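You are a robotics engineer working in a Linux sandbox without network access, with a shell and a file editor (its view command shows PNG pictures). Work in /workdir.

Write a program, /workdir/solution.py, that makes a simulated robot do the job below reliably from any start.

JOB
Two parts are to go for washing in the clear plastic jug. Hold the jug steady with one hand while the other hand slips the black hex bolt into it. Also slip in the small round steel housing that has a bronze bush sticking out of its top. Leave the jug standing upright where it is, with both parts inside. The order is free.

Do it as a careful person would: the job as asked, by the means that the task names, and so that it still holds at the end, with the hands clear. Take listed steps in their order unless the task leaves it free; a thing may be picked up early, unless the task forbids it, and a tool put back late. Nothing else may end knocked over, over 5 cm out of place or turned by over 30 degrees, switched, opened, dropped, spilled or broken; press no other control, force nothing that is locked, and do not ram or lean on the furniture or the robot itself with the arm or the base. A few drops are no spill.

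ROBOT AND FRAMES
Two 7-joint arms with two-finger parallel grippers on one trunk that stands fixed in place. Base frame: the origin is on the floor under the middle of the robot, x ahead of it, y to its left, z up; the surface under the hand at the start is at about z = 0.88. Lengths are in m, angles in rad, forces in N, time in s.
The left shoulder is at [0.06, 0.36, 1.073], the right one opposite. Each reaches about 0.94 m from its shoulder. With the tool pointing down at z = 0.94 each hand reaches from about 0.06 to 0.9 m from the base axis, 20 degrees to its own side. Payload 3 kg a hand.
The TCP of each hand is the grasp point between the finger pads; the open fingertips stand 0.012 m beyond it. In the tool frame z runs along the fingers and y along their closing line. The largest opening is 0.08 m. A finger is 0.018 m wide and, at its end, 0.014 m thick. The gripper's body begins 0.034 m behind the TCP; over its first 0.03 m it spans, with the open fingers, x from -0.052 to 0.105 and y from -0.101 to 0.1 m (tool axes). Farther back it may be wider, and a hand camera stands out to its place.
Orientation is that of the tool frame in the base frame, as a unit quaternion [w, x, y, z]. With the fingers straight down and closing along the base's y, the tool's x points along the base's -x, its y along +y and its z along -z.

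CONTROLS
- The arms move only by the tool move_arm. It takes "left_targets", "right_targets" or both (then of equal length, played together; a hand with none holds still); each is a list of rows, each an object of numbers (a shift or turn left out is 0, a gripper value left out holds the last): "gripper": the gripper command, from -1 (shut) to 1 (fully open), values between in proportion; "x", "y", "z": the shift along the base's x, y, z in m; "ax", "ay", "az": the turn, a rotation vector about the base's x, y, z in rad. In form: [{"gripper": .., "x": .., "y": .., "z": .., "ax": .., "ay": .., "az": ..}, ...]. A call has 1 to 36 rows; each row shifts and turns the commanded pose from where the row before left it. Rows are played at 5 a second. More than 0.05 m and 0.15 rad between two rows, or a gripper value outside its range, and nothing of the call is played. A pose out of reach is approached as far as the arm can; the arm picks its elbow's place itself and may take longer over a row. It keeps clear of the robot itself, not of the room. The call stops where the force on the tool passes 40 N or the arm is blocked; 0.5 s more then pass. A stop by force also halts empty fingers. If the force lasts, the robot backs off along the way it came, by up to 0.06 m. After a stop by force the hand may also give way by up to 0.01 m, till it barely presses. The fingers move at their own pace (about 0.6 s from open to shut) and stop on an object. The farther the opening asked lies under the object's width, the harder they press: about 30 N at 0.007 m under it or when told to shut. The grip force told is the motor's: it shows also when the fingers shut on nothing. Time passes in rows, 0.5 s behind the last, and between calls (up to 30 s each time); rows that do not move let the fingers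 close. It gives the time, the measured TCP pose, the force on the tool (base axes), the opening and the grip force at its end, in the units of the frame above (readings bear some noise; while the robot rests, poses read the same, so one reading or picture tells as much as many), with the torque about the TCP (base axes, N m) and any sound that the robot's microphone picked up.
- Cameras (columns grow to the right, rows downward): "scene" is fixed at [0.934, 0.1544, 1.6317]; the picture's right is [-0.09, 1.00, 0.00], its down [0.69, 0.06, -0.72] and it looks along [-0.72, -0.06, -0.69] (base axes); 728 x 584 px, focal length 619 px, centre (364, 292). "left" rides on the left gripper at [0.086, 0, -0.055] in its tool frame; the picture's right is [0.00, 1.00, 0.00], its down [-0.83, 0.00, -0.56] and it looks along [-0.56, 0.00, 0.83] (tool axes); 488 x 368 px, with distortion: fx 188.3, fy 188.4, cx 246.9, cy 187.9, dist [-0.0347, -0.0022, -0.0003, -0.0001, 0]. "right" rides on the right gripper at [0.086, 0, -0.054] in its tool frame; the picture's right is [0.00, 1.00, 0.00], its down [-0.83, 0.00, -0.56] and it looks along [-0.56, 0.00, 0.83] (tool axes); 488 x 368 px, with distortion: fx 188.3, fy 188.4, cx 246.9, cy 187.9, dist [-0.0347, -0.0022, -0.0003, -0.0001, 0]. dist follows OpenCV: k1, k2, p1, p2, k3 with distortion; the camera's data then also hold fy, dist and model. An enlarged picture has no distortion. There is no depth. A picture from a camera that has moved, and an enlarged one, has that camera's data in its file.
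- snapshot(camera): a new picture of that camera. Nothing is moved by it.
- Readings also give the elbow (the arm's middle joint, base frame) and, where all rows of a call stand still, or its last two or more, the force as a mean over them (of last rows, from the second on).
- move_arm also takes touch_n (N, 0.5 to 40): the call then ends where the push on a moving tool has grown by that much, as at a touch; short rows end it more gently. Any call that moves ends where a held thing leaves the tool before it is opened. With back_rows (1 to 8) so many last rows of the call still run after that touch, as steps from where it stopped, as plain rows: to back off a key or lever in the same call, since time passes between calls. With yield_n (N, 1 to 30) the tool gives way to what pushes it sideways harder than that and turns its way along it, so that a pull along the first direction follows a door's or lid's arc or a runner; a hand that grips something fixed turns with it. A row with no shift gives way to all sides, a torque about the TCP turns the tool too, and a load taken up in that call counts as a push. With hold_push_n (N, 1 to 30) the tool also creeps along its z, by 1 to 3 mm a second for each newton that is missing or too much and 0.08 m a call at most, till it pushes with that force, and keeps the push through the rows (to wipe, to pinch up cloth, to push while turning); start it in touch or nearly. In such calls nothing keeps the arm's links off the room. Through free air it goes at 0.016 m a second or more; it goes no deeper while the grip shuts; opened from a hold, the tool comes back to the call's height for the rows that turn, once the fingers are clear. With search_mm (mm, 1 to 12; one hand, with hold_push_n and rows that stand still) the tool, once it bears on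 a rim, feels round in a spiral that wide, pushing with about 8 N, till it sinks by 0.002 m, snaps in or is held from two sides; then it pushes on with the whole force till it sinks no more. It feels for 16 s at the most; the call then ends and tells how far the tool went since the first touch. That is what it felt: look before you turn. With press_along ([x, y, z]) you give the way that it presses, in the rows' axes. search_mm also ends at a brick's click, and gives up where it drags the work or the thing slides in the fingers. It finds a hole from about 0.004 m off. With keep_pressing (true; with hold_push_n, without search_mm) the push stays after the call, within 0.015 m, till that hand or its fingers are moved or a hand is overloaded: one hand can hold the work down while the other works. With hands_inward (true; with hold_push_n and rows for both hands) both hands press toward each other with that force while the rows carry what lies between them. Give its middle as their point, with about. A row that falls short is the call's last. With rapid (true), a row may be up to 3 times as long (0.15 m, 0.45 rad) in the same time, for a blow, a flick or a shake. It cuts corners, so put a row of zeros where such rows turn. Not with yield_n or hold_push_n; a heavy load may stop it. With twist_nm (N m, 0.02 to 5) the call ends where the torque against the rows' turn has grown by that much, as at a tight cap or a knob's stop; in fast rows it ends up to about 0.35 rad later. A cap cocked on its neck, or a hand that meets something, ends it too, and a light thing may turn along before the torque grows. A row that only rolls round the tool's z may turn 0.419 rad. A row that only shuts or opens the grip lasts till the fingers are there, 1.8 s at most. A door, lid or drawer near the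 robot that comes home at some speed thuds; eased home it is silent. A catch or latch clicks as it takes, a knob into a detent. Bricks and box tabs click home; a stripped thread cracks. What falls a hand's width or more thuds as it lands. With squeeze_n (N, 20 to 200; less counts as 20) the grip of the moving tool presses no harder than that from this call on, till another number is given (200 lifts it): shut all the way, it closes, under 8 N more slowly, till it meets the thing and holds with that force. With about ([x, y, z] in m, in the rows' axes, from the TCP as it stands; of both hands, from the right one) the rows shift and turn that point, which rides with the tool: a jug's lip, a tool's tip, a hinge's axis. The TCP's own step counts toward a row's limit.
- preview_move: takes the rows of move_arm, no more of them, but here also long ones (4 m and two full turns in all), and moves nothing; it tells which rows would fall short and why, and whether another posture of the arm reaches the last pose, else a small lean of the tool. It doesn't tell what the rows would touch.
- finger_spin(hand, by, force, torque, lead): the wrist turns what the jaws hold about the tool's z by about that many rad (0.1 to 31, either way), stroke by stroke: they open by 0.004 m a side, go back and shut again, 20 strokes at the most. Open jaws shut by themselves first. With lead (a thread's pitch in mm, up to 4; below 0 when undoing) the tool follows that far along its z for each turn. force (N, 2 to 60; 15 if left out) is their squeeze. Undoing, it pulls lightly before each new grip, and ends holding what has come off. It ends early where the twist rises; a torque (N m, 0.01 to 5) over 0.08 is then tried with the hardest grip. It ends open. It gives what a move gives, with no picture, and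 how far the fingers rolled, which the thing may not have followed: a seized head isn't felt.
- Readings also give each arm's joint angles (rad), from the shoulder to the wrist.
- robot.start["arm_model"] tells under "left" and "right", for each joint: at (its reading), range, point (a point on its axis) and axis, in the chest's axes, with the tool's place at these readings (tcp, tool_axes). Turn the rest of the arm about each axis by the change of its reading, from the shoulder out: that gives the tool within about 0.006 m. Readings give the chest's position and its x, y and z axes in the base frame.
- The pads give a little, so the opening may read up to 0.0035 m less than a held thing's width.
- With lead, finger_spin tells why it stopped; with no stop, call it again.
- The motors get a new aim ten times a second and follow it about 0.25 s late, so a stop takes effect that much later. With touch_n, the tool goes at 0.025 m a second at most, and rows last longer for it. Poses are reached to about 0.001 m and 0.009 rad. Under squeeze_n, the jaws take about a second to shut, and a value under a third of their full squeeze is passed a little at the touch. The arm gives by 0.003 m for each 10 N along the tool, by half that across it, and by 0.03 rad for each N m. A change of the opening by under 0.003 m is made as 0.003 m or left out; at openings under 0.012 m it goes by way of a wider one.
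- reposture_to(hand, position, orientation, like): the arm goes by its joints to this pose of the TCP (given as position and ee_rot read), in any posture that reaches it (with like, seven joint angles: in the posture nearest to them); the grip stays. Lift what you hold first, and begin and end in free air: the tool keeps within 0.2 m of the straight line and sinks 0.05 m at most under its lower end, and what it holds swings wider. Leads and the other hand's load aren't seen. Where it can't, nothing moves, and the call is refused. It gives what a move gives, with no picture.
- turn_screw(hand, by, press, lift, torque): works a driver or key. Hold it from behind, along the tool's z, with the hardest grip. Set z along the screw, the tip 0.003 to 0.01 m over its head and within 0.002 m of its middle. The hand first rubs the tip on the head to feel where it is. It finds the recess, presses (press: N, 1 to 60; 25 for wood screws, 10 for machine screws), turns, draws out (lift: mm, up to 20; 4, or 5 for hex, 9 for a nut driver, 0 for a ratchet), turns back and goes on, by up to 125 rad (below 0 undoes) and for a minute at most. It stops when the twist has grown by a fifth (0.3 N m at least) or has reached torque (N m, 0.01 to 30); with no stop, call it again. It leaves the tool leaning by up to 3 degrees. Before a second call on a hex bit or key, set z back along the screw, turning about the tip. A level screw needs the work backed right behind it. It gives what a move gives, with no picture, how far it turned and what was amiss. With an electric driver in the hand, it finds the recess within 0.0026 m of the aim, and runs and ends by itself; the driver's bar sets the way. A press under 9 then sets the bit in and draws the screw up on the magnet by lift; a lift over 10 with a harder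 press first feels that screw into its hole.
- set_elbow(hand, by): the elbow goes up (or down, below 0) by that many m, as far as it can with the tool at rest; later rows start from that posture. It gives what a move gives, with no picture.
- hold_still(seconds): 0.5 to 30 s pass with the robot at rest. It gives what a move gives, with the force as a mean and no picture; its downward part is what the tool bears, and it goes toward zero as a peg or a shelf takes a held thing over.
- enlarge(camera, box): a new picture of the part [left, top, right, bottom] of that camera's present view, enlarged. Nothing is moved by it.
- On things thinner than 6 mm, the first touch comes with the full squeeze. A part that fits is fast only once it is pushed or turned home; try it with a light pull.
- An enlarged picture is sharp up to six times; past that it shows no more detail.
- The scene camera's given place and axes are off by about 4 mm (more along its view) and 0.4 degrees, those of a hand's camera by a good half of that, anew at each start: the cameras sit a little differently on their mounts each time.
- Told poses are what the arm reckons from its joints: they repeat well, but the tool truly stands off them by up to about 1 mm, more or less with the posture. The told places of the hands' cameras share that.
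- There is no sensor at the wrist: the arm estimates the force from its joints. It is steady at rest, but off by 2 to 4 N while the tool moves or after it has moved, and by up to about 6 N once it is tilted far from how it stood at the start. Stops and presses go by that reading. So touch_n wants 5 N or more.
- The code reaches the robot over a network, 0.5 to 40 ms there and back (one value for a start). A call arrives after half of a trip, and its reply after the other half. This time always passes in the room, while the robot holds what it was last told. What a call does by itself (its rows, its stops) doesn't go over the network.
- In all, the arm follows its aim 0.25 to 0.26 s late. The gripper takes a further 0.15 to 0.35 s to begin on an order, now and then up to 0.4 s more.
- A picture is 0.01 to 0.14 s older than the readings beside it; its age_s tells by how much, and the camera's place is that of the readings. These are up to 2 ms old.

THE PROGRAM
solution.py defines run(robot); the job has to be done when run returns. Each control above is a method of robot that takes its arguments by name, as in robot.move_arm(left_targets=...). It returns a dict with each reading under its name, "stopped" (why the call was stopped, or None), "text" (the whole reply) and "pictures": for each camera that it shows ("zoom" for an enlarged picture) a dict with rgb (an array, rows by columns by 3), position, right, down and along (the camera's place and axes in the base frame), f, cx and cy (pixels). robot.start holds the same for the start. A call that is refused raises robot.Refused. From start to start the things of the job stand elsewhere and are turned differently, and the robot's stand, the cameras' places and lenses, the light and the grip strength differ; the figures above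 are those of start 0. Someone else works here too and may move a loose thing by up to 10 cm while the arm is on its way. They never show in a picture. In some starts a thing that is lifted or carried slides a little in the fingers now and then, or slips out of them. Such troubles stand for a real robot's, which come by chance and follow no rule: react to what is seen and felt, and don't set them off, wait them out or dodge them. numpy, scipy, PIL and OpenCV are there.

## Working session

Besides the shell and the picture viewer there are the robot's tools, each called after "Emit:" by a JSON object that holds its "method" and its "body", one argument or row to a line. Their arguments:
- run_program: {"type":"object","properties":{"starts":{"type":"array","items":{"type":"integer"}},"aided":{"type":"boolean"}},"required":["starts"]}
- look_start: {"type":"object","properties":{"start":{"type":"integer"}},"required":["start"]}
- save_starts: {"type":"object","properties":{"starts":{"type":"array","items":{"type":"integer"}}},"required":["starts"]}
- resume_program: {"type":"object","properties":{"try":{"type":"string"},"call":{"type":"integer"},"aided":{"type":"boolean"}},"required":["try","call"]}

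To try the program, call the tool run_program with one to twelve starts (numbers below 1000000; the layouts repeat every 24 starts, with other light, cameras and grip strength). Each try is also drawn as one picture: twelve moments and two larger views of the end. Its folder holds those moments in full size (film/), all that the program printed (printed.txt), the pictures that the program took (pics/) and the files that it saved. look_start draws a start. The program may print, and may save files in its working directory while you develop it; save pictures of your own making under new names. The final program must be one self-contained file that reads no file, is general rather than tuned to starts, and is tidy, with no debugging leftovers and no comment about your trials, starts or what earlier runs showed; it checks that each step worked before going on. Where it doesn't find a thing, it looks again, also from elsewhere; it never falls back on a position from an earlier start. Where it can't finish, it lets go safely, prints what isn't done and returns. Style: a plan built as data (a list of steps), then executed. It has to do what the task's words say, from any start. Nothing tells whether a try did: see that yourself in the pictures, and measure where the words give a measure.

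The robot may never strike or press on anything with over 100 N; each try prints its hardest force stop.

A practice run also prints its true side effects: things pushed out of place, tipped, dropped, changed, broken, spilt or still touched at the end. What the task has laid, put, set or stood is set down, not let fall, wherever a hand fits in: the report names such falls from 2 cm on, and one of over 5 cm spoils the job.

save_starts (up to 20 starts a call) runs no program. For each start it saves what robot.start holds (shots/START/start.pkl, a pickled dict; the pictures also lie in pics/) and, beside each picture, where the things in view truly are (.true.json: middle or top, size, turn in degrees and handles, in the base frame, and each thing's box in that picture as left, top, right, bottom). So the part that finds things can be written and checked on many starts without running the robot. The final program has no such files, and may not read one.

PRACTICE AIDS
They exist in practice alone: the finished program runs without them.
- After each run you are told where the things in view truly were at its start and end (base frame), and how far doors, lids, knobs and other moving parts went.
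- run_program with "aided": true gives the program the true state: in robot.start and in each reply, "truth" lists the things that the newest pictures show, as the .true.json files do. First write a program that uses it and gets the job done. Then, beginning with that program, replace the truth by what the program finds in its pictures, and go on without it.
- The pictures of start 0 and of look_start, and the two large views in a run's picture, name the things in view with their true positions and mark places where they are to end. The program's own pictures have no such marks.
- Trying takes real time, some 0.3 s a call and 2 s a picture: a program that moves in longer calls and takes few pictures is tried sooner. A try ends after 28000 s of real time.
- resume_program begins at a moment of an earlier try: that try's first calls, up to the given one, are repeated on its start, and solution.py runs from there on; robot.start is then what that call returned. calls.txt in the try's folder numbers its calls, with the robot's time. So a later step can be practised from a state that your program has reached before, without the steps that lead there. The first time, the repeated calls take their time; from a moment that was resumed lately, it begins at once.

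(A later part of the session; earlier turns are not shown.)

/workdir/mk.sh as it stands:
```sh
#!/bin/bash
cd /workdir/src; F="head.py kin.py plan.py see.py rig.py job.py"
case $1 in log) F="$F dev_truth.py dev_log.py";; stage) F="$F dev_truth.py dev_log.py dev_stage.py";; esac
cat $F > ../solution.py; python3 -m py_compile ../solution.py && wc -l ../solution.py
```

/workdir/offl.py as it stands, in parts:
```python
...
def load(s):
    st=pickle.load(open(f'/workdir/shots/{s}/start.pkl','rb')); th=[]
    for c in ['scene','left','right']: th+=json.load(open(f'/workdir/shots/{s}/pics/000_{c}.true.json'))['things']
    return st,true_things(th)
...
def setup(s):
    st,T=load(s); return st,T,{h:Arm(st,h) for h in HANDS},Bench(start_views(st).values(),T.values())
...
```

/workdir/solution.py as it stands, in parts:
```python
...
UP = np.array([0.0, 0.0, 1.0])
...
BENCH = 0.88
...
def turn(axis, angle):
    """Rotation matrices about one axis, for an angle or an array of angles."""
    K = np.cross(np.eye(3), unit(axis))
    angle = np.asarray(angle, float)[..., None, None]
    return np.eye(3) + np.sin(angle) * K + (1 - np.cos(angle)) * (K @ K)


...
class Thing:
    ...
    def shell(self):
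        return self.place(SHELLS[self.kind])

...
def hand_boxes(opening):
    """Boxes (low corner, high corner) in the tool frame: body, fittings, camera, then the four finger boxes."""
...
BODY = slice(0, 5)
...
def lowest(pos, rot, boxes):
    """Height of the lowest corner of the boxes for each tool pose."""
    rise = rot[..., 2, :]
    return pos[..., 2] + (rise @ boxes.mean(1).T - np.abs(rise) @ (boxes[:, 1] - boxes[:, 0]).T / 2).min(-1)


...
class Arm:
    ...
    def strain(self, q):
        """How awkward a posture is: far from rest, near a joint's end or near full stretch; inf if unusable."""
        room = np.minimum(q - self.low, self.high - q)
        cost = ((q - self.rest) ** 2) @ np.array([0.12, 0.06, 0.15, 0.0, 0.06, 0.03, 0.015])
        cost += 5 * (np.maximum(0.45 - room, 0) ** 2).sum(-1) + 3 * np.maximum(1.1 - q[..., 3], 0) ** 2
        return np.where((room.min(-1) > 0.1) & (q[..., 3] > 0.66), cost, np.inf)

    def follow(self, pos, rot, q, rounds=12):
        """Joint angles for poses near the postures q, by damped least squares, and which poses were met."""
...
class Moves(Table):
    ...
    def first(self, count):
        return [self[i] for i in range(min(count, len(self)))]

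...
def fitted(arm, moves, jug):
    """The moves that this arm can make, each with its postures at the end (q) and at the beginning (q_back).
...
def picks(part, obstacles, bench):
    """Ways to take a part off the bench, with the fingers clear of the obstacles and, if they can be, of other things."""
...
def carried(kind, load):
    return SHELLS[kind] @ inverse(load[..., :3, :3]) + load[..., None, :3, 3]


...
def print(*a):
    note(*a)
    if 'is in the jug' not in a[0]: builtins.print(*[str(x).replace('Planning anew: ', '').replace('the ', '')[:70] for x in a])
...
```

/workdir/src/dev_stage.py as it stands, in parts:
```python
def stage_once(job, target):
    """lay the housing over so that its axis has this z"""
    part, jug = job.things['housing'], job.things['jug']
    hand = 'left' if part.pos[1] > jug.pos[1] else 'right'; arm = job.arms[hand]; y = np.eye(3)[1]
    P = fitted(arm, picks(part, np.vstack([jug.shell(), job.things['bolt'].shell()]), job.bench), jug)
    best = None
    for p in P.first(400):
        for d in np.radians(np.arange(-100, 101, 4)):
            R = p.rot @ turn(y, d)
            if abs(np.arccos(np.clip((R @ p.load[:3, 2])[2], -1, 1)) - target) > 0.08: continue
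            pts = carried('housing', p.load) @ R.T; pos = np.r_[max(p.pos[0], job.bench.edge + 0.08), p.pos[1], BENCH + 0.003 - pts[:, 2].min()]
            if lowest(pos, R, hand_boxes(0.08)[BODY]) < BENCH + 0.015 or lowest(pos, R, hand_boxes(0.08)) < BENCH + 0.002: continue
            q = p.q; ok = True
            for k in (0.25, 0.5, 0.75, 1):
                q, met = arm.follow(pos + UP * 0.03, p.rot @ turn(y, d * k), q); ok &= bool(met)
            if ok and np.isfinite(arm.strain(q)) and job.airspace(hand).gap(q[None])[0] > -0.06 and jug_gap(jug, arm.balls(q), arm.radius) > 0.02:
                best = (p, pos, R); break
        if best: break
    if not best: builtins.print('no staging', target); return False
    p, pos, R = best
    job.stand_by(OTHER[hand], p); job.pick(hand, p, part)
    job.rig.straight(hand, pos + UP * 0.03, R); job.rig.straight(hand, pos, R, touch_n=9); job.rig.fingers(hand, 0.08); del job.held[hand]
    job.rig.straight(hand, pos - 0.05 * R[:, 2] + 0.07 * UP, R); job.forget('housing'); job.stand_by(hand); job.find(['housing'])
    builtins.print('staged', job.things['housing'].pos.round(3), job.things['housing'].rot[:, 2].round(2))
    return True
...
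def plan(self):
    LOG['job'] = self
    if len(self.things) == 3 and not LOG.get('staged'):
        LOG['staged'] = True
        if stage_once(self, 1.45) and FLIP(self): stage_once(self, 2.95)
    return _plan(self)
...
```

```bash
cd /workdir; cat src/job.py
```

```text
# ---------------------------------------------------------------- the job

PARTS = ("housing", "bolt")
TOUCH = 9.0
ROUNDS = 45
PATIENCE = 6
SURVEY = ((0.5, 0.1), (0.5, 0.32), (0.72, 0.18))


@dataclass
class Grip:
    """What a hand has, the approach by which it took it, and whether it still sits as it was taken."""
    kind: str
    move: Moves
    firm: bool = True


class Job:
    """What is known and done so far, the plan for the rest, and the actions that its steps name."""

    def __init__(self, robot):
        self.held = {}
        self.rig = Rig(robot)
        self.eyes = Eyes(self.rig, self.held)
        self.arms = self.rig.arms
        self.bench = None
        self.things = {}
        self.last_seen = {}
        self.delivered = set()
        self.stalls = 0
        self.dead_ends = 0
        self.undone = {}
        self.finished = False

    # ---- planning

    def plan(self):
        """The steps still to do, as a list of (action, arguments...)."""
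        slipped = [hand for hand, grip in self.held.items() if not grip.firm]
        if slipped:
            return [(self.release, hand) for hand in slipped]
        wanted = [kind for kind in PARTS if kind not in self.delivered and kind not in self.undone]
        if not wanted or "jug" in self.undone:
            return [(self.clear_hands,), (self.inspect,)]
        missing = [kind for kind in ["jug"] + wanted if kind not in self.things]
        if missing:
            return [(self.find, missing)]
        jug, parts = self.things["jug"], [self.things[kind] for kind in sorted(wanted, key=lambda kind: not self.hand_with(kind))]
        orders = [parts] if len(parts) == 1 or self.hand_with(parts[0].kind) else [parts, parts[::-1]]
        choices = filter(None, (choose(self.arms, jug, order, self.bench, self.held) for order in orders))
        choice = next(choices, None) if self.stalls < PATIENCE else None
        if choice is None:
            return [(self.clear_hands,), (self.start_over, wanted)]
        holder, hold, errands = choice
        carrier, steps = OTHER[holder], []
        holding = holder in self.held and self.held[holder].move is hold
        if not holding and self.hand_with("jug"):
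            return [(self.make_room,)]
        for errand in errands:
            take = [] if self.hand_with(errand.kind) else [(self.pick, carrier, errand.pick, self.things[errand.kind])]
            if errand.early and take:
                steps += [(self.make_room,)] if holding else []
                steps += [(self.stand_by, holder, errand.pick), *take]
                take, holding = [], False
            if not holding:
                steps += [(self.stand_by, carrier, hold, errand.pick if take else errand.drop), (self.hold, holder, hold, jug)]
                holding = True
            steps += [*take, (self.slip_in, carrier)]
        return steps

    def hand_with(self, kind):
        return next((hand for hand, grip in self.held.items() if grip.kind == kind), None)

    def forget(self, kind):
        if kind in self.things:
            self.last_seen[kind] = self.things.pop(kind).pos

    def start_over(self, wanted):
        self.stalls, self.dead_ends = 0, self.dead_ends + 1
        if self.dead_ends > 2:
            self.undone.update({kind: "no way was found to reach it and the jug" for kind in wanted})
        for kind in ["jug"] + wanted:
            self.forget(kind)
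        raise Setback("no way was found to hold the jug and reach a part")

    def mishap(self, hand, move, what):
        """A setback that makes this move and its like less welcome in later plans."""
        self.arms[hand].mishaps.append((move.pos, move.rot))
        return Setback(f"the {hand} hand {what}")

    # ---- looking

    def find(self, missing):
        """Looks for things from where the cameras are, then from over their last places, then from all over the bench."""
        outlooks = [(self.rig.wait, 0.5)]
        outlooks += [(self.look_over, self.last_seen[kind]) for kind in missing if kind in self.last_seen]
        outlooks += [(self.clear_hands,)]
        outlooks += [(self.look_over, np.array([x, side * y, BENCH])) for x, y in SURVEY for side in (1, -1)]
        for action, *arguments in outlooks:
            try:
                action(*arguments)
            except Setback:
                continue
            views = self.eyes.overview()
            for kind in list(missing):
                thing = self.eyes.search(kind, views)
                if thing:
                    missing.remove(kind)
                    self.note(thing)
            if not missing:
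                break
        self.undone.update({kind: "it was not found" for kind in missing})
        if not self.bench and "jug" in self.things:
            self.bench = Bench(views.values(), self.things.values())

    def note(self, thing):
        jug = self.things.get("jug")
        if thing.kind != "jug" and jug and np.linalg.norm((thing.middle() - jug.pos)[:2]) < FOOT_RADIUS - 0.008:
            self.delivered.add(thing.kind)
        else:
            self.things[thing.kind] = thing

    def look_over(self, place):
        """Takes the nearest free hand to where its camera sees this place."""
        free = [hand for hand in HANDS if hand not in self.held]
        if not free:
            raise Setback("no hand is free")
        hand = max(free, key=lambda hand: self.arms[hand].side * place[1])
        if not self.go_near(hand, vantages(place, 0.38)):
            raise Setback("the place cannot be looked at")
        self.rig.fingers(hand, 0.08)

    def aim(self, hand, move, planned):
        """Looks at a thing from close by and shifts the move to where it is; a thing that has moved calls for a new plan."""
        kind = planned.kind
        seen = self.eyes.look_again(hand, self.things[kind])
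        if seen is None:
            self.forget(kind)
            raise self.mishap(hand, move, f"does not see the {kind} in its place")
        self.things[kind] = seen
        if not alike(seen, planned, 0.02):
            raise Setback(f"the {kind} is not where it was")
        if kind == "bolt" and seen.rot[:, 2] @ planned.rot[:, 2] < 0:
            seen.rot = turn(UP, np.pi) @ seen.rot
        return move.following(planned, seen)

    # ---- moving

    def check_grips(self):
        """Notices a thing that is no longer between the fingers as it was taken."""
        for hand, grip in self.held.items():
            if grip.firm and not self.rig.grips(hand, grip.move.width):
                grip.firm = False
                raise Setback(f"the {grip.kind} has slipped from the {hand} hand")

    def airspace(self, hand, other_q=None):
        grip, other, load = self.held.get(hand), OTHER[hand], None
        if grip:
            load = carried(grip.kind, grip.move.load)[::3]
            load = load if grip.firm else np.vstack([load, load - 0.03 * self.rig.pose(hand)[1][2]])
        other_q = self.rig.posture(other) if other_q is None else other_q
        return Airspace(self.arms[hand], self.arms[other], other_q, self.things.get("jug"), self.bench, load)

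    def travel(self, hand, moves, ask_room=True):
        """Takes the hand through free air to the beginning of the first of these moves that can be reached; gives that move."""
        space = self.airspace(hand)
        for move in moves:
            path = space.path(self.rig.posture(hand), move.q_back)
            if path is None:
                continue
            legs = [q for a, b in zip([self.rig.posture(hand)] + path, path)
                    for q in np.linspace(a, b, int((np.abs(b - a) * (1, 1, 1, 1, 0.7, 0.7, 0.4)).max() / 0.6) + 2)[1:]]
            for q in legs:
                arrived = self.rig.swing(hand, q, *self.arms[hand].pose(q))
                self.check_grips()
                if not arrived:
                    raise self.mishap(hand, move, "was stopped on its way")
            return move
        if not moves:
            raise Setback(f"the {hand} hand has no place to go to")
        if not ask_room:
            raise self.mishap(hand, moves[0], "has no free way")
        holding = self.hand_with("jug") == OTHER[hand]
        if holding:
            self.let_go()
        self.stand_by(OTHER[hand], moves[0], ask_room=False)
        if holding and hand in self.held:
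            raise self.mishap(hand, moves[0], "could not get past the other")
        return self.travel(hand, moves, ask_room=False)

    def go_near(self, hand, places, theirs=None, mine=None, ask_room=True):
        """Goes to one of these places, a near one that is well clear of the other arm; tells whether there is one.

        theirs is the move that the other hand is about to make, mine the one that this hand is to make after that.
        """
        arm, other = self.arms[hand], self.arms[OTHER[hand]]
        places = fitted(arm, places, self.things.get("jug"))
        if len(places):
            postures = np.array([self.rig.posture(OTHER[hand])] + ([theirs.q, theirs.q_back] if theirs else []))
            gap = np.min([ball_gap(places.balls[:, 0], arm.radius, balls, other.radius) for balls in other.balls(postures)], 0)
            cost = 4 * tightness(gap, 0.03, 0.2) + tightness(self.airspace(hand).gap(places.q), 0.02, 0.03)
            cost += 0.15 * joint_distance(places.q, self.rig.posture(hand))
            places = places.costing(cost + (0.2 * joint_distance(places.q, mine.q_back) if mine else 0))
        places = [places[i] for i in leaders(places.q, -places.cost, 0.5, 4)] if len(places) else []
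        if theirs and mine and hand in self.held:
            onward = self.airspace(hand, theirs.q)
            while len(places) > 1 and onward.path(places[0].q, mine.q_back) is None:
                del places[0]
        if places:
            self.travel(hand, places, ask_room)
        return bool(places)

    def stand_by(self, hand, theirs=None, mine=None, ask_room=True):
        """Leaves the room to the other hand: low over bare bench if it has a load and that can be done, else high up."""
        if not (hand in self.held and self.go_near(hand, self.airspace(hand).parking(*self.rig.pose(hand)), theirs, mine, ask_room)):
            self.go_near(hand, waiting_places(self.arms[hand].side), theirs, mine, ask_room)

    def leave(self, hand, move, share=1.0):
        """Backs out of an approach, by this share of its length."""
        if not self.rig.straight(hand, move.pos + share * move.back, move.rot):
            self.check_grips()
            self.rig.straight(hand, move.pos + share * move.back, move.rot)

    def take(self, hand, kind, move, squeeze):
        """Makes the approach gently, shuts the fingers and checks by their opening that they have the thing."""
        arrived = self.rig.straight(hand, move.pos, move.rot, touch_n=TOUCH)
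        if arrived:
            self.rig.fingers(hand, 0, squeeze_n=squeeze)
            if self.rig.grips(hand, move.width):
                move.q = self.rig.posture(hand)
                self.held[hand] = Grip(kind, move)
                return
            self.rig.fingers(hand, move.opening)
        self.leave(hand, move)
        self.forget(kind)
        raise self.mishap(hand, move, f"missed the {kind}" if arrived else f"met something on its way to the {kind}")

    # ---- the steps

    def hold(self, hand, hold, planned):
        middle = planned.pos + UP * CENTRES["jug"]
        self.go_near(hand, Moves.joined([vantages(middle, 0.3), vantages(middle, 0.42).costing(2)]), mine=hold)
        self.rig.fingers(hand, 0.08)
        hold = self.aim(hand, hold, planned)
        hold.q_back = self.arms[hand].follow(hold.pos + hold.back, hold.rot, hold.q_back)[0]
        self.travel(hand, [hold])
        self.rig.fingers(hand, hold.opening)
        hold = self.aim(hand, hold, self.things["jug"])
        self.rig.straight(hand, hold.pos + hold.back, hold.rot)
        self.take(hand, "jug", hold, 20)

    def pick(self, hand, pick, planned):
        self.travel(hand, [pick])
        self.rig.fingers(hand, 0.08)
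        pick = self.aim(hand, pick, planned)
        self.rig.fingers(hand, pick.opening)
        self.rig.straight(hand, pick.pos + 0.55 * pick.back, pick.rot)
        aimed, pick = pick, self.aim(hand, pick, self.things[planned.kind])
        if np.linalg.norm(pick.pos - aimed.pos) > 0.003:
            self.rig.straight(hand, pick.pos + 0.55 * pick.back, pick.rot)
        self.take(hand, planned.kind, pick, 200)
        self.stalls = 0
        self.leave(hand, pick, 0.3)
        self.check_grips()

    def slip_in(self, hand):
        grip, arm, holder, jug = self.held[hand], self.arms[hand], OTHER[hand], self.things["jug"]
        if self.hand_with("jug") != holder:
            raise Setback("the jug has to be held again")
        ways = drops_for(arm, jug, self.things[grip.kind], Moves.of([vars(grip.move)]))
        ways = beside_holder(arm, ways, grip.kind, self.arms[holder], self.held[holder].move)
        if len(ways):
            ways = ways.costing(0.1 * joint_distance(ways.q_back, self.rig.posture(hand)))
        drop = self.travel(hand, ways.first(3))
        before = {camera: self.eyes.close_up(camera, "jug", jug.pos) for camera in (hand, "scene")}
        score, seen = best_match(before[hand], "jug", jug.pos, 0.02)
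        if score > FAIR["jug"] and np.linalg.norm(seen.pos - jug.pos) < 0.02:
            self.things["jug"] = Thing("jug", seen.pos, jug.rot)
            drop = drop.following(jug, self.things["jug"])
            self.rig.straight(hand, drop.pos + drop.back, drop.rot)
        ready = self.rig.straight(hand, drop.pos, drop.rot, touch_n=TOUCH) and self.rig.grips(holder, self.held[holder].move.width)
        if ready:
            self.rig.fingers(hand, drop.opening)
        elif self.rig.width(hand) > 0.004:
            self.leave(hand, drop)
            self.check_grips()
            raise self.mishap(hand, drop, "met something on its way into the jug")
        del self.held[hand]
        self.stalls = 0
        self.forget(grip.kind)
        self.leave(hand, drop)
        inside = any(filled(view, self.eyes.close_up(camera, "jug", jug.pos), jug) for camera, view in before.items())
        stray = None if inside else self.eyes.search(grip.kind, self.eyes.overview(), needed=2.0 if ready else 1.2)
        if stray:
            self.note(stray)
            raise Setback(f"the {grip.kind} was not seen to land in the jug")
        self.delivered.add(grip.kind)
        self.check_grips()

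    def let_go(self):
        hand = self.hand_with("jug")
        if hand:
            hold = self.held.pop(hand).move
            self.rig.fingers(hand, hold.opening)
            self.leave(hand, hold)

    def release(self, hand):
        """Frees a hand. A part that is still between the fingers is set down where it was taken from."""
        grip = self.held[hand]
        grip.firm, pick = False, grip.move
        self.rig.wait(2)
        self.forget(grip.kind)
        if grip.kind == "jug":
            self.let_go()
            return
        if self.rig.width(hand) > 0.004:
            if np.linalg.norm(np.cross(self.rig.pose(hand)[0] - pick.pos, unit(pick.back))) > 0.01:
                self.travel(hand, [pick])
            self.rig.straight(hand, pick.pos, pick.rot, touch_n=TOUCH)
            self.rig.fingers(hand, pick.opening)
        del self.held[hand]
        pos, rot = self.rig.pose(hand)
        self.last_seen[grip.kind] = pos * (1 - UP) + UP * BENCH
        if pos[2] < BENCH + 0.1:
            self.rig.straight(hand, pos + rot[:, 2] * (BENCH + 0.12 - pos[2]) / rot[2, 2], rot)
        self.rig.fingers(hand, 0.08)

    def make_room(self):
        """Takes the other hand away from the jug, and then lets go of it."""
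        holder = self.hand_with("jug")
        if holder:
            try:
                self.stand_by(OTHER[holder], ask_room=False)
            finally:
                self.let_go()

    def clear_hands(self):
        for hand, grip in list(self.held.items()):
            if grip.kind != "jug":
                self.release(hand)
        holder = self.hand_with("jug")
        self.make_room()
        for hand in [holder] if holder else HANDS:
            self.stand_by(hand)

    def inspect(self):
        """Checks that the jug stands upright in its place now that the hands are off it."""
        jug = self.things.get("jug")
        if jug and not any(self.eyes.sighting(camera, "jug", jug.pos)[0] > FAIR["jug"] for camera in CAMERAS):
            self.undone["jug"] = "it was not seen upright in its place at the end"
        self.finished = True

    def give_up(self):
        """Sets down what is held and takes the hands away, as far as that can be done."""
        for _ in range(3):
            try:
                return self.clear_hands()
            except Setback as setback:
                print(f"While letting go: {setback}.")

    def report(self):
        for kind in PARTS:
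            if kind in self.delivered:
                print(f"The {kind} is in the jug.")
            else:
                print(f"Not done: the {kind} has not been put into the jug; {self.undone.get(kind, 'the job was broken off')}.")
        if "jug" in self.undone:
            print(f"Something is amiss with the jug: {self.undone['jug']}.")


def run(robot):
    job = Job(robot)
    for _ in range(ROUNDS):
        try:
            for action, *arguments in job.plan():
                action(*arguments)
        except Setback as setback:
            job.stalls += 1
            print(f"Planning anew: {setback}.")
        if job.finished:
            break
    else:
        job.give_up()
    job.report()
```

```bash
cd /workdir; ./mk.sh; grep -n "truth" solution.py; cat lib.py | head -50
```

```text
1726 ../solution.py
import sys; sys.path.insert(0,"/workdir")
import pickle,glob,json,sys,time,os
exec(''.join(open(f'/workdir/src/{n}.py').read() for n in ('head','kin','plan','see')))
exec(open('/workdir/src/dev_truth.py').read().split('def find(')[0])
def logs(pat='runs/0*'):
    for d in sorted(glob.glob('/workdir/'+pat)):
        if not os.path.exists(d+'/log.txt'): continue
        pics,start=pickle.load(open(d+'/log.pkl','rb'))
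        yield d.split('/')[-1],pics,start
def pic(e):
    return dict(e['data'],rgb=cv2.imdecode(e['png'],1))
def sheet(ims,cols,w,out='/tmp/z.png',labels=None):
    h=int(w*0.755); M=np.zeros((h*((len(ims)+cols-1)//cols),w*cols,3),np.uint8)
    for i,im in enumerate(ims):
        if im.ndim==2: im=np.dstack([im]*3)
        k=min(w/im.shape[1],h/im.shape[0]); r=cv2.resize(np.clip(im,0,255).astype(np.uint8),None,fx=k,fy=k,interpolation=cv2.INTER_AREA)[:h,:w].copy()
        if labels: cv2.putText(r,str(labels[i]),(2,11),0,0.38,(255,255,0),1)
        M[(i//cols)*h:(i//cols)*h+r.shape[0],(i%cols)*w:(i%cols)*w+r.shape[1]]=r
    cv2.imwrite(out,M[...,::-1])
def hidden_for(arms,q,pose,width,held,camera):
    out=[]; sphere=unit(np.array([v for v in product((-1,0,1),repeat=3) if any(v)]))
    for h in HANDS:
        arm=arms[h]; pos,rot=pose[h]; n=arm.arm_balls-3
        out+=[c+r*sphere for c,r in zip(arm.balls(q[h])[:n+(0 if camera==h else 3)],arm.radius)]
        boxes=hand_boxes(width[h])+np.array([[-0.003],[0.003]])
        out+=[box_points([b],0.02)@rot.T+pos for b in (boxes[[0,5,6,7,8]] if camera==h else boxes)]
        if h in held and held[h][0]!='jug': out.append(1.1*carried(held[h][0],held[h][1]['load'])@rot.T+pos)
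    return out
def shrunk(e):
    p=pic(e); kind=e['tag'].split()[-1]; t=true_thing(kind,e['truth']) if kind in ('bolt','housing') and e['name']=='zoom' else None
    if t is None: return p
    k=min(1,project(p,t.pos)[1]/p['f']*1000/0.8)
    return dict(p,rgb=cv2.resize(p['rgb'],None,fx=k,fy=k,interpolation=cv2.INTER_AREA),f=p['f']*k,cx=p['cx']*k,cy=p['cy']*k)
def view_of(e,arms): return View(shrunk(e),hidden_for(arms,e['q'],e['pose'],e['width'],e['held'],e['camera']))
def start_views(st):
    arms={h:Arm(st,h) for h in HANDS}; q={h:np.array(st[h+'_joint angles']) for h in HANDS}; pose={h:(np.array(st[h+'_position']),from_quat(st[h+'_ee_rot'])) for h in HANDS}
    return {c:View(p,hidden_for(arms,q,pose,{h:0.08 for h in HANDS},{},c)) for c,p in st['pictures'].items()}
def err(a,b):
    ax=0 if a.kind=='jug' else 2
    return 1000*np.linalg.norm((a.pos-b.pos)[:2]),np.degrees(np.arccos(np.clip(a.rot[:,ax]@b.rot[:,ax],-1,1)))
def draw(view,t,im=None,col=(0,255,0)):
    im=(view.camera['rgb']*(0.5+0.5*view.clear[...,None])*1.5).clip(0,255).astype(np.uint8) if im is None else im
    P,w=trace(MARKS[t.kind],STACKS[t.kind],((view.camera['position']-t.pos)@t.rot)[None]); px=project(view.camera,t.place(P[0]))[0]
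    for (u,v),ww,c in zip(px,w[0],MARKS[t.kind].cue):
        if ww>0.1 and c==EDGE and abs(u)+abs(v)<9999: cv2.circle(im,(int(u),int(v)),int(im.shape[0]>300),col,-1)
    return im
```

Emit:
{"method": "run_program", "body": {
  "starts": [100,101,102,103,104,105,106,107]
}}

```text
start 100: the program ran to its end; ended at 119 s after 74 calls; force stops 0; side effects: none; picture: runs/019_start100/film.png
truly, at the start (base frame, m): measuring jug middle [0.549, -0.038, 0.952], turned 162.0 degrees; hex bolt middle [0.662, 0.102, 0.888], turned 89.0 degrees; bush housing middle [0.533, 0.294, 0.895], turned -160.0 degrees; left bronze bush middle [0.533, 0.294, 0.913], slid to 0.0 (shut 0.0, open 0.016); lock washer middle [0.617, 0.261, 0.883], turned 147.0 degrees; lock washer middle [0.617, 0.233, 0.883], turned 178.0 degrees; lock washer middle [0.615, 0.203, 0.883], turned -142.0 degrees
truly, at the end (base frame, m): measuring jug middle [0.549, -0.038, 0.952], turned 162.0 degrees; hex bolt middle [0.564, -0.048, 0.936], turned 120.0 degrees; bush housing middle [0.56, -0.047, 0.899], turned -175.0 degrees; degreaser spray trigger middle [0.49, -0.659, 1.06], turned to -0.0 degrees (shut 0.0, open 20.0); oil brush middle [0.52, -0.312, 0.884], turned -98.0 degrees; lock washer middle [0.614, 0.137, 0.883], turned 22.0 degrees; lock washer middle [0.614, 0.169, 0.883], turned 75.0 degrees; oil pot middle [0.51, -0.49, 0.917], turned 90.0 degrees; lock washer middle [0.612, 0.107, 0.883], turned -35.0 degrees; lock washer middle [0.615, 0.203, 0.883], turned -142.0 degrees; lock washer middle [0.617, 0.233, 0.883], turned 178.0 degrees; lock washer middle [0.617, 0.261, 0.883], turned 147.0 degrees; left bronze bush middle [0.56, -0.047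, 0.917], slid to 0.0 (shut 0.0, open 0.016); degreaser spray middle [0.5, -0.63, 0.992], turned 70.0 degrees; retaining ring middle [0.796, 0.146, 0.881], turned 90.0 degrees; scouring sponge middle [0.65, -0.225, 0.896]
truly, parts that move: left bronze bush slides from 0 (shut) to 16 (open) mm: 0 at the start, 0 to 0 on the way, 0 at the end; degreaser spray trigger turns from 0 (shut) to 20 (open) degrees: -0 at the start, -0 to -0 on the way, -0 at the end
The housing is in the jug.
The bolt is in the jug.

start 101: the program ran to its end; ended at 111 s after 68 calls; force stops 0; side effects: none; picture: runs/019_start101/film.png
truly, at the start (base frame, m): measuring jug middle [0.424, -0.045, 0.952], turned -73.0 degrees; hex bolt middle [0.562, 0.102, 0.888], turned 89.0 degrees; bush housing middle [0.603, -0.002, 0.895], turned 99.0 degrees; lock washer middle [0.517, 0.261, 0.883], turned 147.0 degrees; lock washer middle [0.517, 0.233, 0.883], turned 178.0 degrees; lock washer middle [0.515, 0.203, 0.883], turned -142.0 degrees; lock washer middle [0.514, 0.169, 0.883], turned 75.0 degrees
truly, at the end (base frame, m): measuring jug middle [0.424, -0.046, 0.952], turned -72.0 degrees; hex bolt middle [0.454, -0.053, 0.917], turned 40.0 degrees; bush housing middle [0.419, -0.033, 0.899], turned 85.0 degrees; left bronze bush middle [0.419, -0.033, 0.917], slid to 0.0 (shut 0.0, open 0.016); scouring sponge middle [0.55, -0.225, 0.896]; lock washer middle [0.517, 0.261, 0.883], turned 147.0 degrees; lock washer middle [0.517, 0.233, 0.883], turned 178.0 degrees; lock washer middle [0.515, 0.203, 0.883], turned -142.0 degrees; lock washer middle [0.514, 0.169, 0.883], turned 75.0 degrees; lock washer middle [0.514, 0.137, 0.883],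 turned 22.0 degrees; lock washer middle [0.512, 0.107, 0.883], turned -35.0 degrees; oil brush middle [0.42, -0.312, 0.884], turned -98.0 degrees; long shaft key middle [0.524, 0.448, 0.893], turned 89.0 degrees; back-up plate middle [0.672, 0.339, 0.887], turned 90.0 degrees; retaining ring middle [0.696, 0.146, 0.881], turned 90.0 degrees; red shop rag middle [0.582, -0.397, 0.883], its own corners [[0.654, -0.486, 0.883], [0.67, -0.329, 0.883], [0.514, -0.312, 0.886], [0.498, -0.468, 0.883]], 100% lying open
truly, parts that move: left bronze bush slides from 0 (shut) to 16 (open) mm: 0 at the start, 0 to 0 on the way, 0 at the end
The housing is in the jug.
The bolt is in the jug.

start 102: the program ran to its end; ended at 115 s after 72 calls; force stops 0; side effects: none; picture: runs/019_start102/film.png
truly, at the start (base frame, m): measuring jug middle [0.717, -0.114, 0.952], turned -14.0 degrees; hex bolt middle [0.662, 0.002, 0.888], turned 89.0 degrees; bush housing middle [0.487, 0.159, 0.895], turned 83.0 degrees; scouring sponge middle [0.65, -0.325, 0.896]; left bronze bush middle [0.487, 0.159, 0.913], slid to 0.0 (shut 0.0, open 0.016); oil brush middle [0.52, -0.412, 0.884], turned -98.0 degrees; lock washer middle [0.617, 0.161, 0.883], turned 147.0 degrees; lock washer middle [0.617, 0.133, 0.883], turned 178.0 degrees; long shaft key middle [0.624, 0.348, 0.893], turned 89.0 degrees; lock washer middle [0.615, 0.103, 0.883], turned -142.0 degrees; lock washer middle [0.614, 0.069, 0.883], turned 75.0 degrees; red shop rag middle [0.682, -0.497, 0.883], its own corners [[0.754, -0.586, 0.883], [0.77, -0.429, 0.883], [0.614, -0.412, 0.886], [0.598, -0.568, 0.883]], 100% lying open; lock washer middle [0.614, 0.037, 0.883], turned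 22.0 degrees; back-up plate middle [0.772, 0.239, 0.887], turned 90.0 degrees
truly, at the end (base frame, m): measuring jug middle [0.717, -0.117, 0.952], turned -11.0 degrees; hex bolt middle [0.694, -0.111, 0.937], turned 62.0 degrees; bush housing middle [0.703, -0.112, 0.899], turned 83.0 degrees; scouring sponge middle [0.65, -0.325, 0.896]; left bronze bush middle [0.703, -0.112, 0.917], slid to 0.0 (shut 0.0, open 0.016); lock washer middle [0.617, 0.161, 0.883], turned 147.0 degrees; lock washer middle [0.617, 0.133, 0.883], turned 178.0 degrees; lock washer middle [0.615, 0.103, 0.883], turned -142.0 degrees; lock washer middle [0.614, 0.069, 0.883], turned 75.0 degrees; lock washer middle [0.614, 0.037, 0.883], turned 22.0 degrees; lock washer middle [0.612, 0.007, 0.883], turned -35.0 degrees; back-up plate middle [0.772, 0.239, 0.887], turned 90.0 degrees; long shaft key middle [0.624, 0.348, 0.893], turned 89.0 degrees; retaining ring middle [0.796, 0.046, 0.881], turned 90.0 degrees; oil brush middle [0.52, -0.412, 0.884], turned -98.0 degrees; red shop rag middle [0.682, -0.497, 0.883], its own corners [[0.754, -0.586, 0.883], [0.77, -0.429, 0.883], [0.614, -0.412, 0.886], [0.598, -0.568, 0.883]], 100% lying open
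truly, parts that move: left bronze bush slides from 0 (shut) to 16 (open) mm: 0 at the start, 0 to 0 on the way, 0 at the end
The housing is in the jug.
The bolt is in the jug.

start 103: the program ran to its end; ended at 202 s after 131 calls; force stops 0; side effects: none; picture: runs/019_start103/film.png
truly, at the start (base frame, m): measuring jug middle [0.73, -0.115, 0.952], turned 179.0 degrees; hex bolt middle [0.612, 0.052, 0.888], turned 89.0 degrees; bush housing middle [0.418, 0.128, 0.895], turned -45.0 degrees; left bronze bush middle [0.418, 0.128, 0.913], slid to 0.0 (shut 0.0, open 0.016); lock washer middle [0.567, 0.211, 0.883], turned 147.0 degrees; lock washer middle [0.567, 0.183, 0.883], turned 178.0 degrees; lock washer middle [0.565, 0.153, 0.883], turned -142.0 degrees; lock washer middle [0.564, 0.119, 0.883], turned 75.0 degrees; lock washer middle [0.564, 0.087, 0.883], turned 22.0 degrees; long shaft key middle [0.574, 0.398, 0.893], turned 89.0 degrees; lock washer middle [0.562, 0.057, 0.883], turned -35.0 degrees; back-up plate middle [0.722, 0.289, 0.887], turned 90.0 degrees; scouring sponge middle [0.6, -0.275, 0.896]; retaining ring middle [0.746, 0.096, 0.881], turned 90.0 degrees
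truly, at the end (base frame, m): measuring jug middle [0.73, -0.116, 0.952], turned 180.0 degrees; hex bolt middle [0.722, -0.082, 0.917], turned -149.0 degrees; bush housing middle [0.747, -0.117, 0.899], turned -74.0 degrees; red shop rag middle [0.632, -0.447, 0.883], its own corners [[0.704, -0.536, 0.883], [0.72, -0.379, 0.883], [0.564, -0.362, 0.886], [0.548, -0.518, 0.883]], 100% lying open; lock washer middle [0.562, 0.057, 0.883], turned -35.0 degrees; lock washer middle [0.564, 0.087, 0.883], turned 22.0 degrees; lock washer middle [0.564, 0.119, 0.883], turned 75.0 degrees; lock washer middle [0.565, 0.153, 0.883], turned -142.0 degrees; degreaser spray trigger middle [0.44, -0.709, 1.06], turned to -0.0 degrees (shut 0.0, open 20.0); lock washer middle [0.567, 0.183, 0.883], turned 178.0 degrees; scouring sponge middle [0.6, -0.275, 0.896]; oil pot middle [0.46, -0.54, 0.917], turned 90.0 degrees; lock washer middle [0.567, 0.211, 0.883], turned 147.0 degrees; ink pad middle [0.77, -0.58, 0.888], turned 180.0 degrees; degreaser spray middle [0.45, -0.68, 0.992], turned 70.0 degrees; oil brush middle [0.47, -0.362, 0.884], turned -98.0 degrees
truly, parts that move: left bronze bush slides from 0 (shut) to 16 (open) mm: 0 at the start, 0 to 0 on the way, 0 at the end; scale power key slides from 0 (shut) to 2 (open) mm: -0 at the start, -0 to -0 on the way, -0 at the end; scale tare key slides from 0 (shut) to 2 (open) mm: -0 at the start, -0 to -0 on the way, -0 at the end; degreaser spray trigger turns from 0 (shut) to 20 (open) degrees: -0 at the start, -0 to -0 on the way, -0 at the end
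Planning anew: the right hand does not see the bolt in its place.
The housing is in the jug.
The bolt is in the jug.

start 104: the program ran to its end; ended at 114 s after 72 calls; force stops 0; side effects: none; picture: runs/019_start104/film.png
truly, at the start (base frame, m): measuring jug middle [0.47, -0.045, 0.952], turned 78.0 degrees; hex bolt middle [0.612, 0.102, 0.888], turned 89.0 degrees; bush housing middle [0.496, 0.333, 0.895], turned -49.0 degrees; left bronze bush middle [0.496, 0.333, 0.913], slid to 0.0 (shut 0.0, open 0.016); long shaft key middle [0.574, 0.448, 0.893], turned 89.0 degrees; lock washer middle [0.567, 0.261, 0.883], turned 147.0 degrees; back-up plate middle [0.722, 0.339, 0.887], turned 90.0 degrees; lock washer middle [0.567, 0.233, 0.883], turned 178.0 degrees; flanged taper bushing middle [0.728, 0.55, 0.919], turned 90.0 degrees; scouring sponge middle [0.6, -0.225, 0.896]; lock washer middle [0.565, 0.203, 0.883], turned -142.0 degrees
truly, at the end (base frame, m): measuring jug middle [0.47, -0.044, 0.952], turned 79.0 degrees; hex bolt middle [0.439, -0.075, 0.898], turned -148.0 degrees; bush housing middle [0.462, -0.049, 0.899], turned -95.0 degrees; red shop rag middle [0.632, -0.397, 0.883], its own corners [[0.704, -0.486, 0.883], [0.72, -0.329, 0.883], [0.564, -0.312, 0.886], [0.548, -0.468, 0.883]], 100% lying open; lock washer middle [0.564, 0.137, 0.883], turned 22.0 degrees; lock washer middle [0.564, 0.169, 0.883], turned 75.0 degrees; lock washer middle [0.562, 0.107, 0.883], turned -35.0 degrees; lock washer middle [0.565, 0.203, 0.883], turned -142.0 degrees; degreaser spray middle [0.45, -0.63, 0.992], turned 70.0 degrees; lock washer middle [0.567, 0.233, 0.883], turned 178.0 degrees; oil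 pot middle [0.46, -0.49, 0.917], turned 90.0 degrees; left bronze bush middle [0.462, -0.049, 0.917], slid to 0.0 (shut 0.0, open 0.016); ink pad middle [0.77, -0.53, 0.888], turned 180.0 degrees; lock washer middle [0.567, 0.261, 0.883], turned 147.0 degrees; heater yoke middle [0.864, -0.74, 1.095], turned to 0.0 degrees (shut 0.0, open 110.0); scouring sponge middle [0.6, -0.225, 0.896]
truly, parts that move: left bronze bush slides from 0 (shut) to 16 (open) mm: 0 at the start, 0 to 0 on the way, 0 at the end; degreaser spray trigger turns from 0 (shut) to 20 (open) degrees: -0 at the start, -0 to -0 on the way, -0 at the end; heater yoke turns from 0 (shut) to 110 (open) degrees: 0 at the start, 0 to 0 on the way, 0 at the end
The housing is in the jug.
The bolt is in the jug.

start 105: the program ran to its end; ended at 118 s after 72 calls; force stops 0; side effects: none; picture: runs/019_start105/film.png
truly, at the start (base frame, m): measuring jug middle [0.595, -0.1, 0.952], turned -173.0 degrees; hex bolt middle [0.612, 0.052, 0.888], turned 89.0 degrees; bush housing middle [0.457, 0.303, 0.895], turned -145.0 degrees; left bronze bush middle [0.457, 0.303, 0.913], slid to 0.0 (shut 0.0, open 0.016); lock washer middle [0.567, 0.212, 0.883], turned 147.0 degrees; lock washer middle [0.567, 0.184, 0.883], turned 178.0 degrees; long shaft key middle [0.574, 0.398, 0.893], turned 89.0 degrees; lock washer middle [0.564, 0.153, 0.883], turned -142.0 degrees; scouring sponge middle [0.6, -0.275, 0.896]; lock washer middle [0.564, 0.119, 0.883], turned 75.0 degrees; lock washer middle [0.562, 0.058, 0.883], turned -35.0 degrees; lock washer middle [0.564, 0.087, 0.883], turned 22.0 degrees
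truly, at the end (base frame, m): measuring jug middle [0.594, -0.101, 0.952], turned -174.0 degrees; hex bolt middle [0.628, -0.073, 0.897], turned 47.0 degrees; bush housing middle [0.606, -0.103, 0.899], turned -160.0 degrees; scouring sponge middle [0.6, -0.275, 0.896]; lock washer middle [0.564, 0.153, 0.883], turned -142.0 degrees; lock washer middle [0.567, 0.184, 0.883], turned 178.0 degrees; lock washer middle [0.564, 0.119, 0.883], turned 75.0 degrees; lock washer middle [0.567, 0.212, 0.883], turned 147.0 degrees; lock washer middle [0.564, 0.087, 0.883], turned 22.0 degrees; oil brush middle [0.47, -0.362, 0.884], turned -98.0 degrees; left bronze bush middle [0.606, -0.103, 0.917], slid to 0.0 (shut 0.0, open 0.016); retaining ring middle [0.746, 0.096, 0.881], turned 90.0 degrees; lock washer middle [0.562, 0.058, 0.883], turned -35.0 degrees; back-up plate middle [0.722, 0.289, 0.887], turned 90.0 degrees; long shaft key middle [0.574, 0.398, 0.893], turned 89.0 degrees; red shop rag middle [0.632, -0.447, 0.883], its own corners [[0.705, -0.536, 0.883], [0.72, -0.379, 0.883], [0.564, -0.361, 0.886], [0.548, -0.517, 0.883]], 100% lying open
truly, parts that move: left bronze bush slides from 0 (shut) to 16 (open) mm: 0 at the start, 0 to 0 on the way, 0 at the end
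The housing is in the jug.
The bolt is in the jug.

start 106: the program ran to its end; ended at 149 s after 92 calls; force stops 0; side effects: none; picture: runs/019_start106/film.png
truly, at the start (base frame, m): measuring jug middle [0.749, -0.186, 0.952], turned -160.0 degrees; hex bolt middle [0.662, 0.002, 0.888], turned 89.0 degrees; bush housing middle [0.506, 0.026, 0.895], turned -111.0 degrees; scouring sponge middle [0.65, -0.325, 0.896]; oil brush middle [0.52, -0.412, 0.884], turned -98.0 degrees; left bronze bush middle [0.506, 0.026, 0.913], slid to 0.0 (shut 0.0, open 0.016)
truly, at the end (base frame, m): measuring jug middle [0.748, -0.184, 0.952], turned -161.0 degrees; hex bolt middle [0.756, -0.211, 0.899], turned -63.0 degrees; bush housing middle [0.759, -0.179, 0.899], turned -63.0 degrees; scouring sponge middle [0.65, -0.325, 0.896]; lock washer middle [0.614, 0.037, 0.883], turned 22.0 degrees; lock washer middle [0.614, 0.069, 0.883], turned 75.0 degrees; lock washer middle [0.612, 0.007, 0.883], turned -35.0 degrees; lock washer middle [0.615, 0.103, 0.883], turned -142.0 degrees; oil brush middle [0.52, -0.412, 0.884], turned -98.0 degrees; lock washer middle [0.617, 0.133, 0.883], turned 178.0 degrees; lock washer middle [0.617, 0.161, 0.883], turned 147.0 degrees; retaining ring middle [0.796, 0.046, 0.881], turned 90.0 degrees; red shop rag middle [0.682, -0.497, 0.883], its own corners [[0.754, -0.586, 0.883], [0.77, -0.429, 0.883], [0.614, -0.412, 0.886], [0.598, -0.568, 0.883]], 100% lying open; oil pot middle [0.51, -0.59, 0.917], turned 90.0 degrees; left bronze bush middle [0.759, -0.179, 0.917], slid to 0.0 (shut 0.0, open 0.016); back-up plate middle [0.772, 0.239, 0.887], turned 90.0 degrees
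truly, parts that move: left bronze bush slides from 0 (shut) to 16 (open) mm: 0 at the start, 0 to 0 on the way, 0 at the end
Planning anew: the housing has slipped from the left hand.
The housing is in the jug.
The bolt is in the jug.

start 107: the program ran to its end; ended at 155 s after 91 calls; force stops 0; side effects: none; picture: runs/019_start107/film.png
truly, at the start (base frame, m): measuring jug middle [0.701, -0.113, 0.952], turned 150.0 degrees; hex bolt middle [0.562, 0.052, 0.888], turned 89.0 degrees; bush housing middle [0.385, 0.173, 0.895], turned -109.0 degrees; scouring sponge middle [0.55, -0.275, 0.896]; oil brush middle [0.42, -0.362, 0.884], turned -98.0 degrees; left bronze bush middle [0.385, 0.173, 0.913], slid to 0.0 (shut 0.0, open 0.016); red shop rag middle [0.582, -0.447, 0.883], its own corners [[0.655, -0.536, 0.883], [0.67, -0.379, 0.883], [0.514, -0.361, 0.886], [0.498, -0.517, 0.883]], 100% lying open; lock washer middle [0.517, 0.212, 0.883], turned 147.0 degrees; lock washer middle [0.517, 0.184, 0.883], turned 178.0 degrees
truly, at the end (base frame, m): measuring jug middle [0.698, -0.115, 0.952], turned 151.0 degrees; hex bolt middle [0.677, -0.124, 0.904], turned 17.0 degrees; bush housing middle [0.706, -0.113, 0.899], turned -106.0 degrees; scouring sponge middle [0.55, -0.275, 0.896]; retaining ring middle [0.696, 0.096, 0.881], turned 90.0 degrees; red shop rag middle [0.582, -0.447, 0.883], its own corners [[0.655, -0.536, 0.883], [0.67, -0.379, 0.883], [0.514, -0.361, 0.886], [0.498, -0.517, 0.883]], 100% lying open; lock washer middle [0.514, 0.153, 0.883], turned -142.0 degrees; lock washer middle [0.517, 0.184, 0.883], turned 178.0 degrees; back-up plate middle [0.672, 0.289, 0.887], turned 90.0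 degrees; lock washer middle [0.514, 0.119, 0.883], turned 75.0 degrees; lock washer middle [0.517, 0.212, 0.883], turned 147.0 degrees; lock washer middle [0.514, 0.087, 0.883], turned 22.0 degrees; check scale middle [0.863, -0.38, 0.914], turned 90.0 degrees; lock washer middle [0.512, 0.057, 0.883], turned -35.0 degrees; left bronze bush middle [0.706, -0.113, 0.917], slid to 0.0 (shut 0.0, open 0.016); oil brush middle [0.42, -0.362, 0.884], turned -98.0 degrees
truly, parts that move: left bronze bush slides from 0 (shut) to 16 (open) mm: 0 at the start, 0 to 0 on the way, 0 at the end; scale tare key slides from 0 (shut) to 2 (open) mm: -0 at the start, -0 to -0 on the way, -0 at the end
Planning anew: the housing is not where it was.
Planning anew: the left hand does not see the housing in its place.
The housing is in the jug.
The bolt is in the jug.
```

View /workdir/runs/019_start103/film.png

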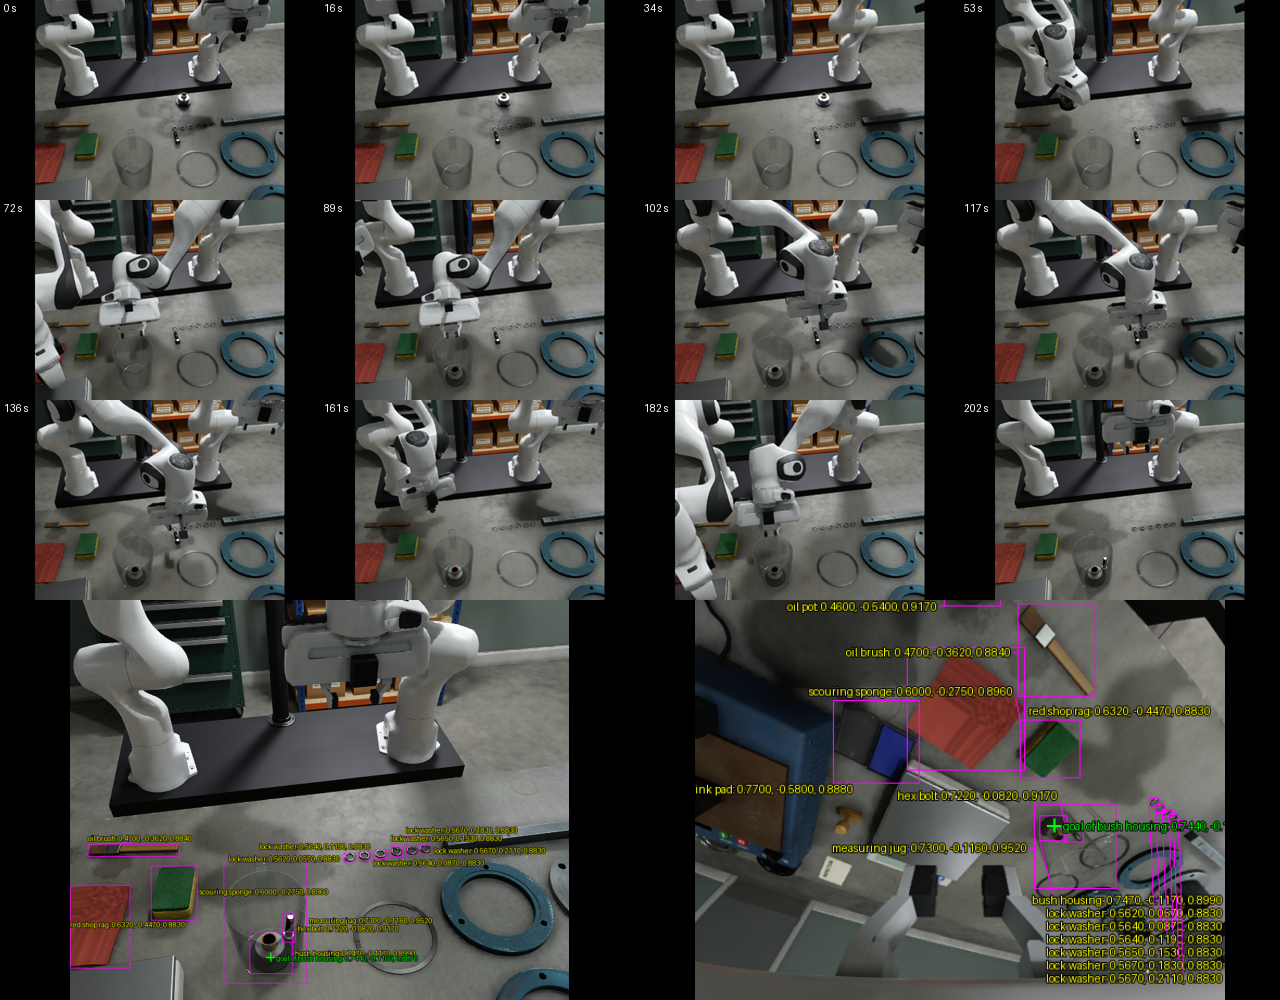

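```bash
cd /workdir; cp solution.py /tmp/good_019.py; cp solution.py good_019.txt; cat > tstage.py <<'EOF'
import sys
exec(open('/workdir/offl.py').read().split("if __name__")[0])
from collections import Counter
for s in map(int,sys.argv[1:]):
    st,T,arms,bench=setup(s); part,jug=T['housing'],T['jug']
    hand='left' if part.pos[1]>jug.pos[1] else 'right'; arm=arms[hand]; y=np.eye(3)[1]
    P=fitted(arm,picks(part,np.vstack([jug.shell(),T['bolt'].shell()]),bench),jug); C=Counter(); print(s,len(P),np.unique(P.group,return_counts=True))
    for target in (1.2,1.45):
      C=Counter()
      for p in P.first(400):
        for d in np.radians(np.arange(-100,101,4)):
            R=p.rot@turn(y,d)
            if abs(np.arccos(np.clip((R@p.load[:3,2])[2],-1,1))-target)>0.04: continue
            pts=carried('housing',p.load)@R.T; pos=np.r_[max(p.pos[0],bench.edge+0.08),p.pos[1],BENCH+0.003-pts[:,2].min()]
            if lowest(pos,R,hand_boxes(0.08)[BODY])<BENCH+0.015: C['body']+=1; continue
            q=p.q; ok=True
            for k in (0.25,0.5,0.75,1):
                q,met=arm.follow(pos+UP*0.03,p.rot@turn(y,d*k),q); ok&=bool(met)
            if not ok: C['ik']+=1; continue
            if not np.isfinite(arm.strain(q)): C['strain']+=1; continue
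            C['ok']+=1
      print(target,C)
EOF
export OMP_NUM_THREADS=1; python3 tstage.py 1 3
```

```text
1 91 (array([0, 1, 2, 3]), array([24, 24, 24, 19]))
1.2 Counter({'body': 158, 'ok': 20, 'ik': 3, 'strain': 1})
1.45 Counter({'body': 182})
3 89 (array([0, 1, 2, 3]), array([24, 23, 24, 18]))
1.2 Counter({'body': 154, 'ok': 19, 'ik': 5})
1.45 Counter({'body': 178})
```

```bash
cd /workdir; python3 - <<'EOF'
s=open('src/dev_stage.py').read()
s=s.replace("""            if lowest(pos, R, hand_boxes(0.08)[BODY]) < BENCH + 0.015 or lowest(pos, R, hand_boxes(0.08)) < BENCH + 0.002: continue
""","""            short = max(BENCH + 0.014 - lowest(pos, R, hand_boxes(0.08)[BODY]), BENCH + 0.002 - lowest(pos, R, hand_boxes(0.08)), 0)
            if short > 0.02: continue
            pos = pos + UP * short
""").replace("stage_once(self, 1.45)","stage_once(self, 1.5)").replace("> 0.08: continue","> 0.05: continue")
open('src/dev_stage.py','w').write(s)
EOF
./mk.sh stage
```

```text
1842 ../solution.py
```

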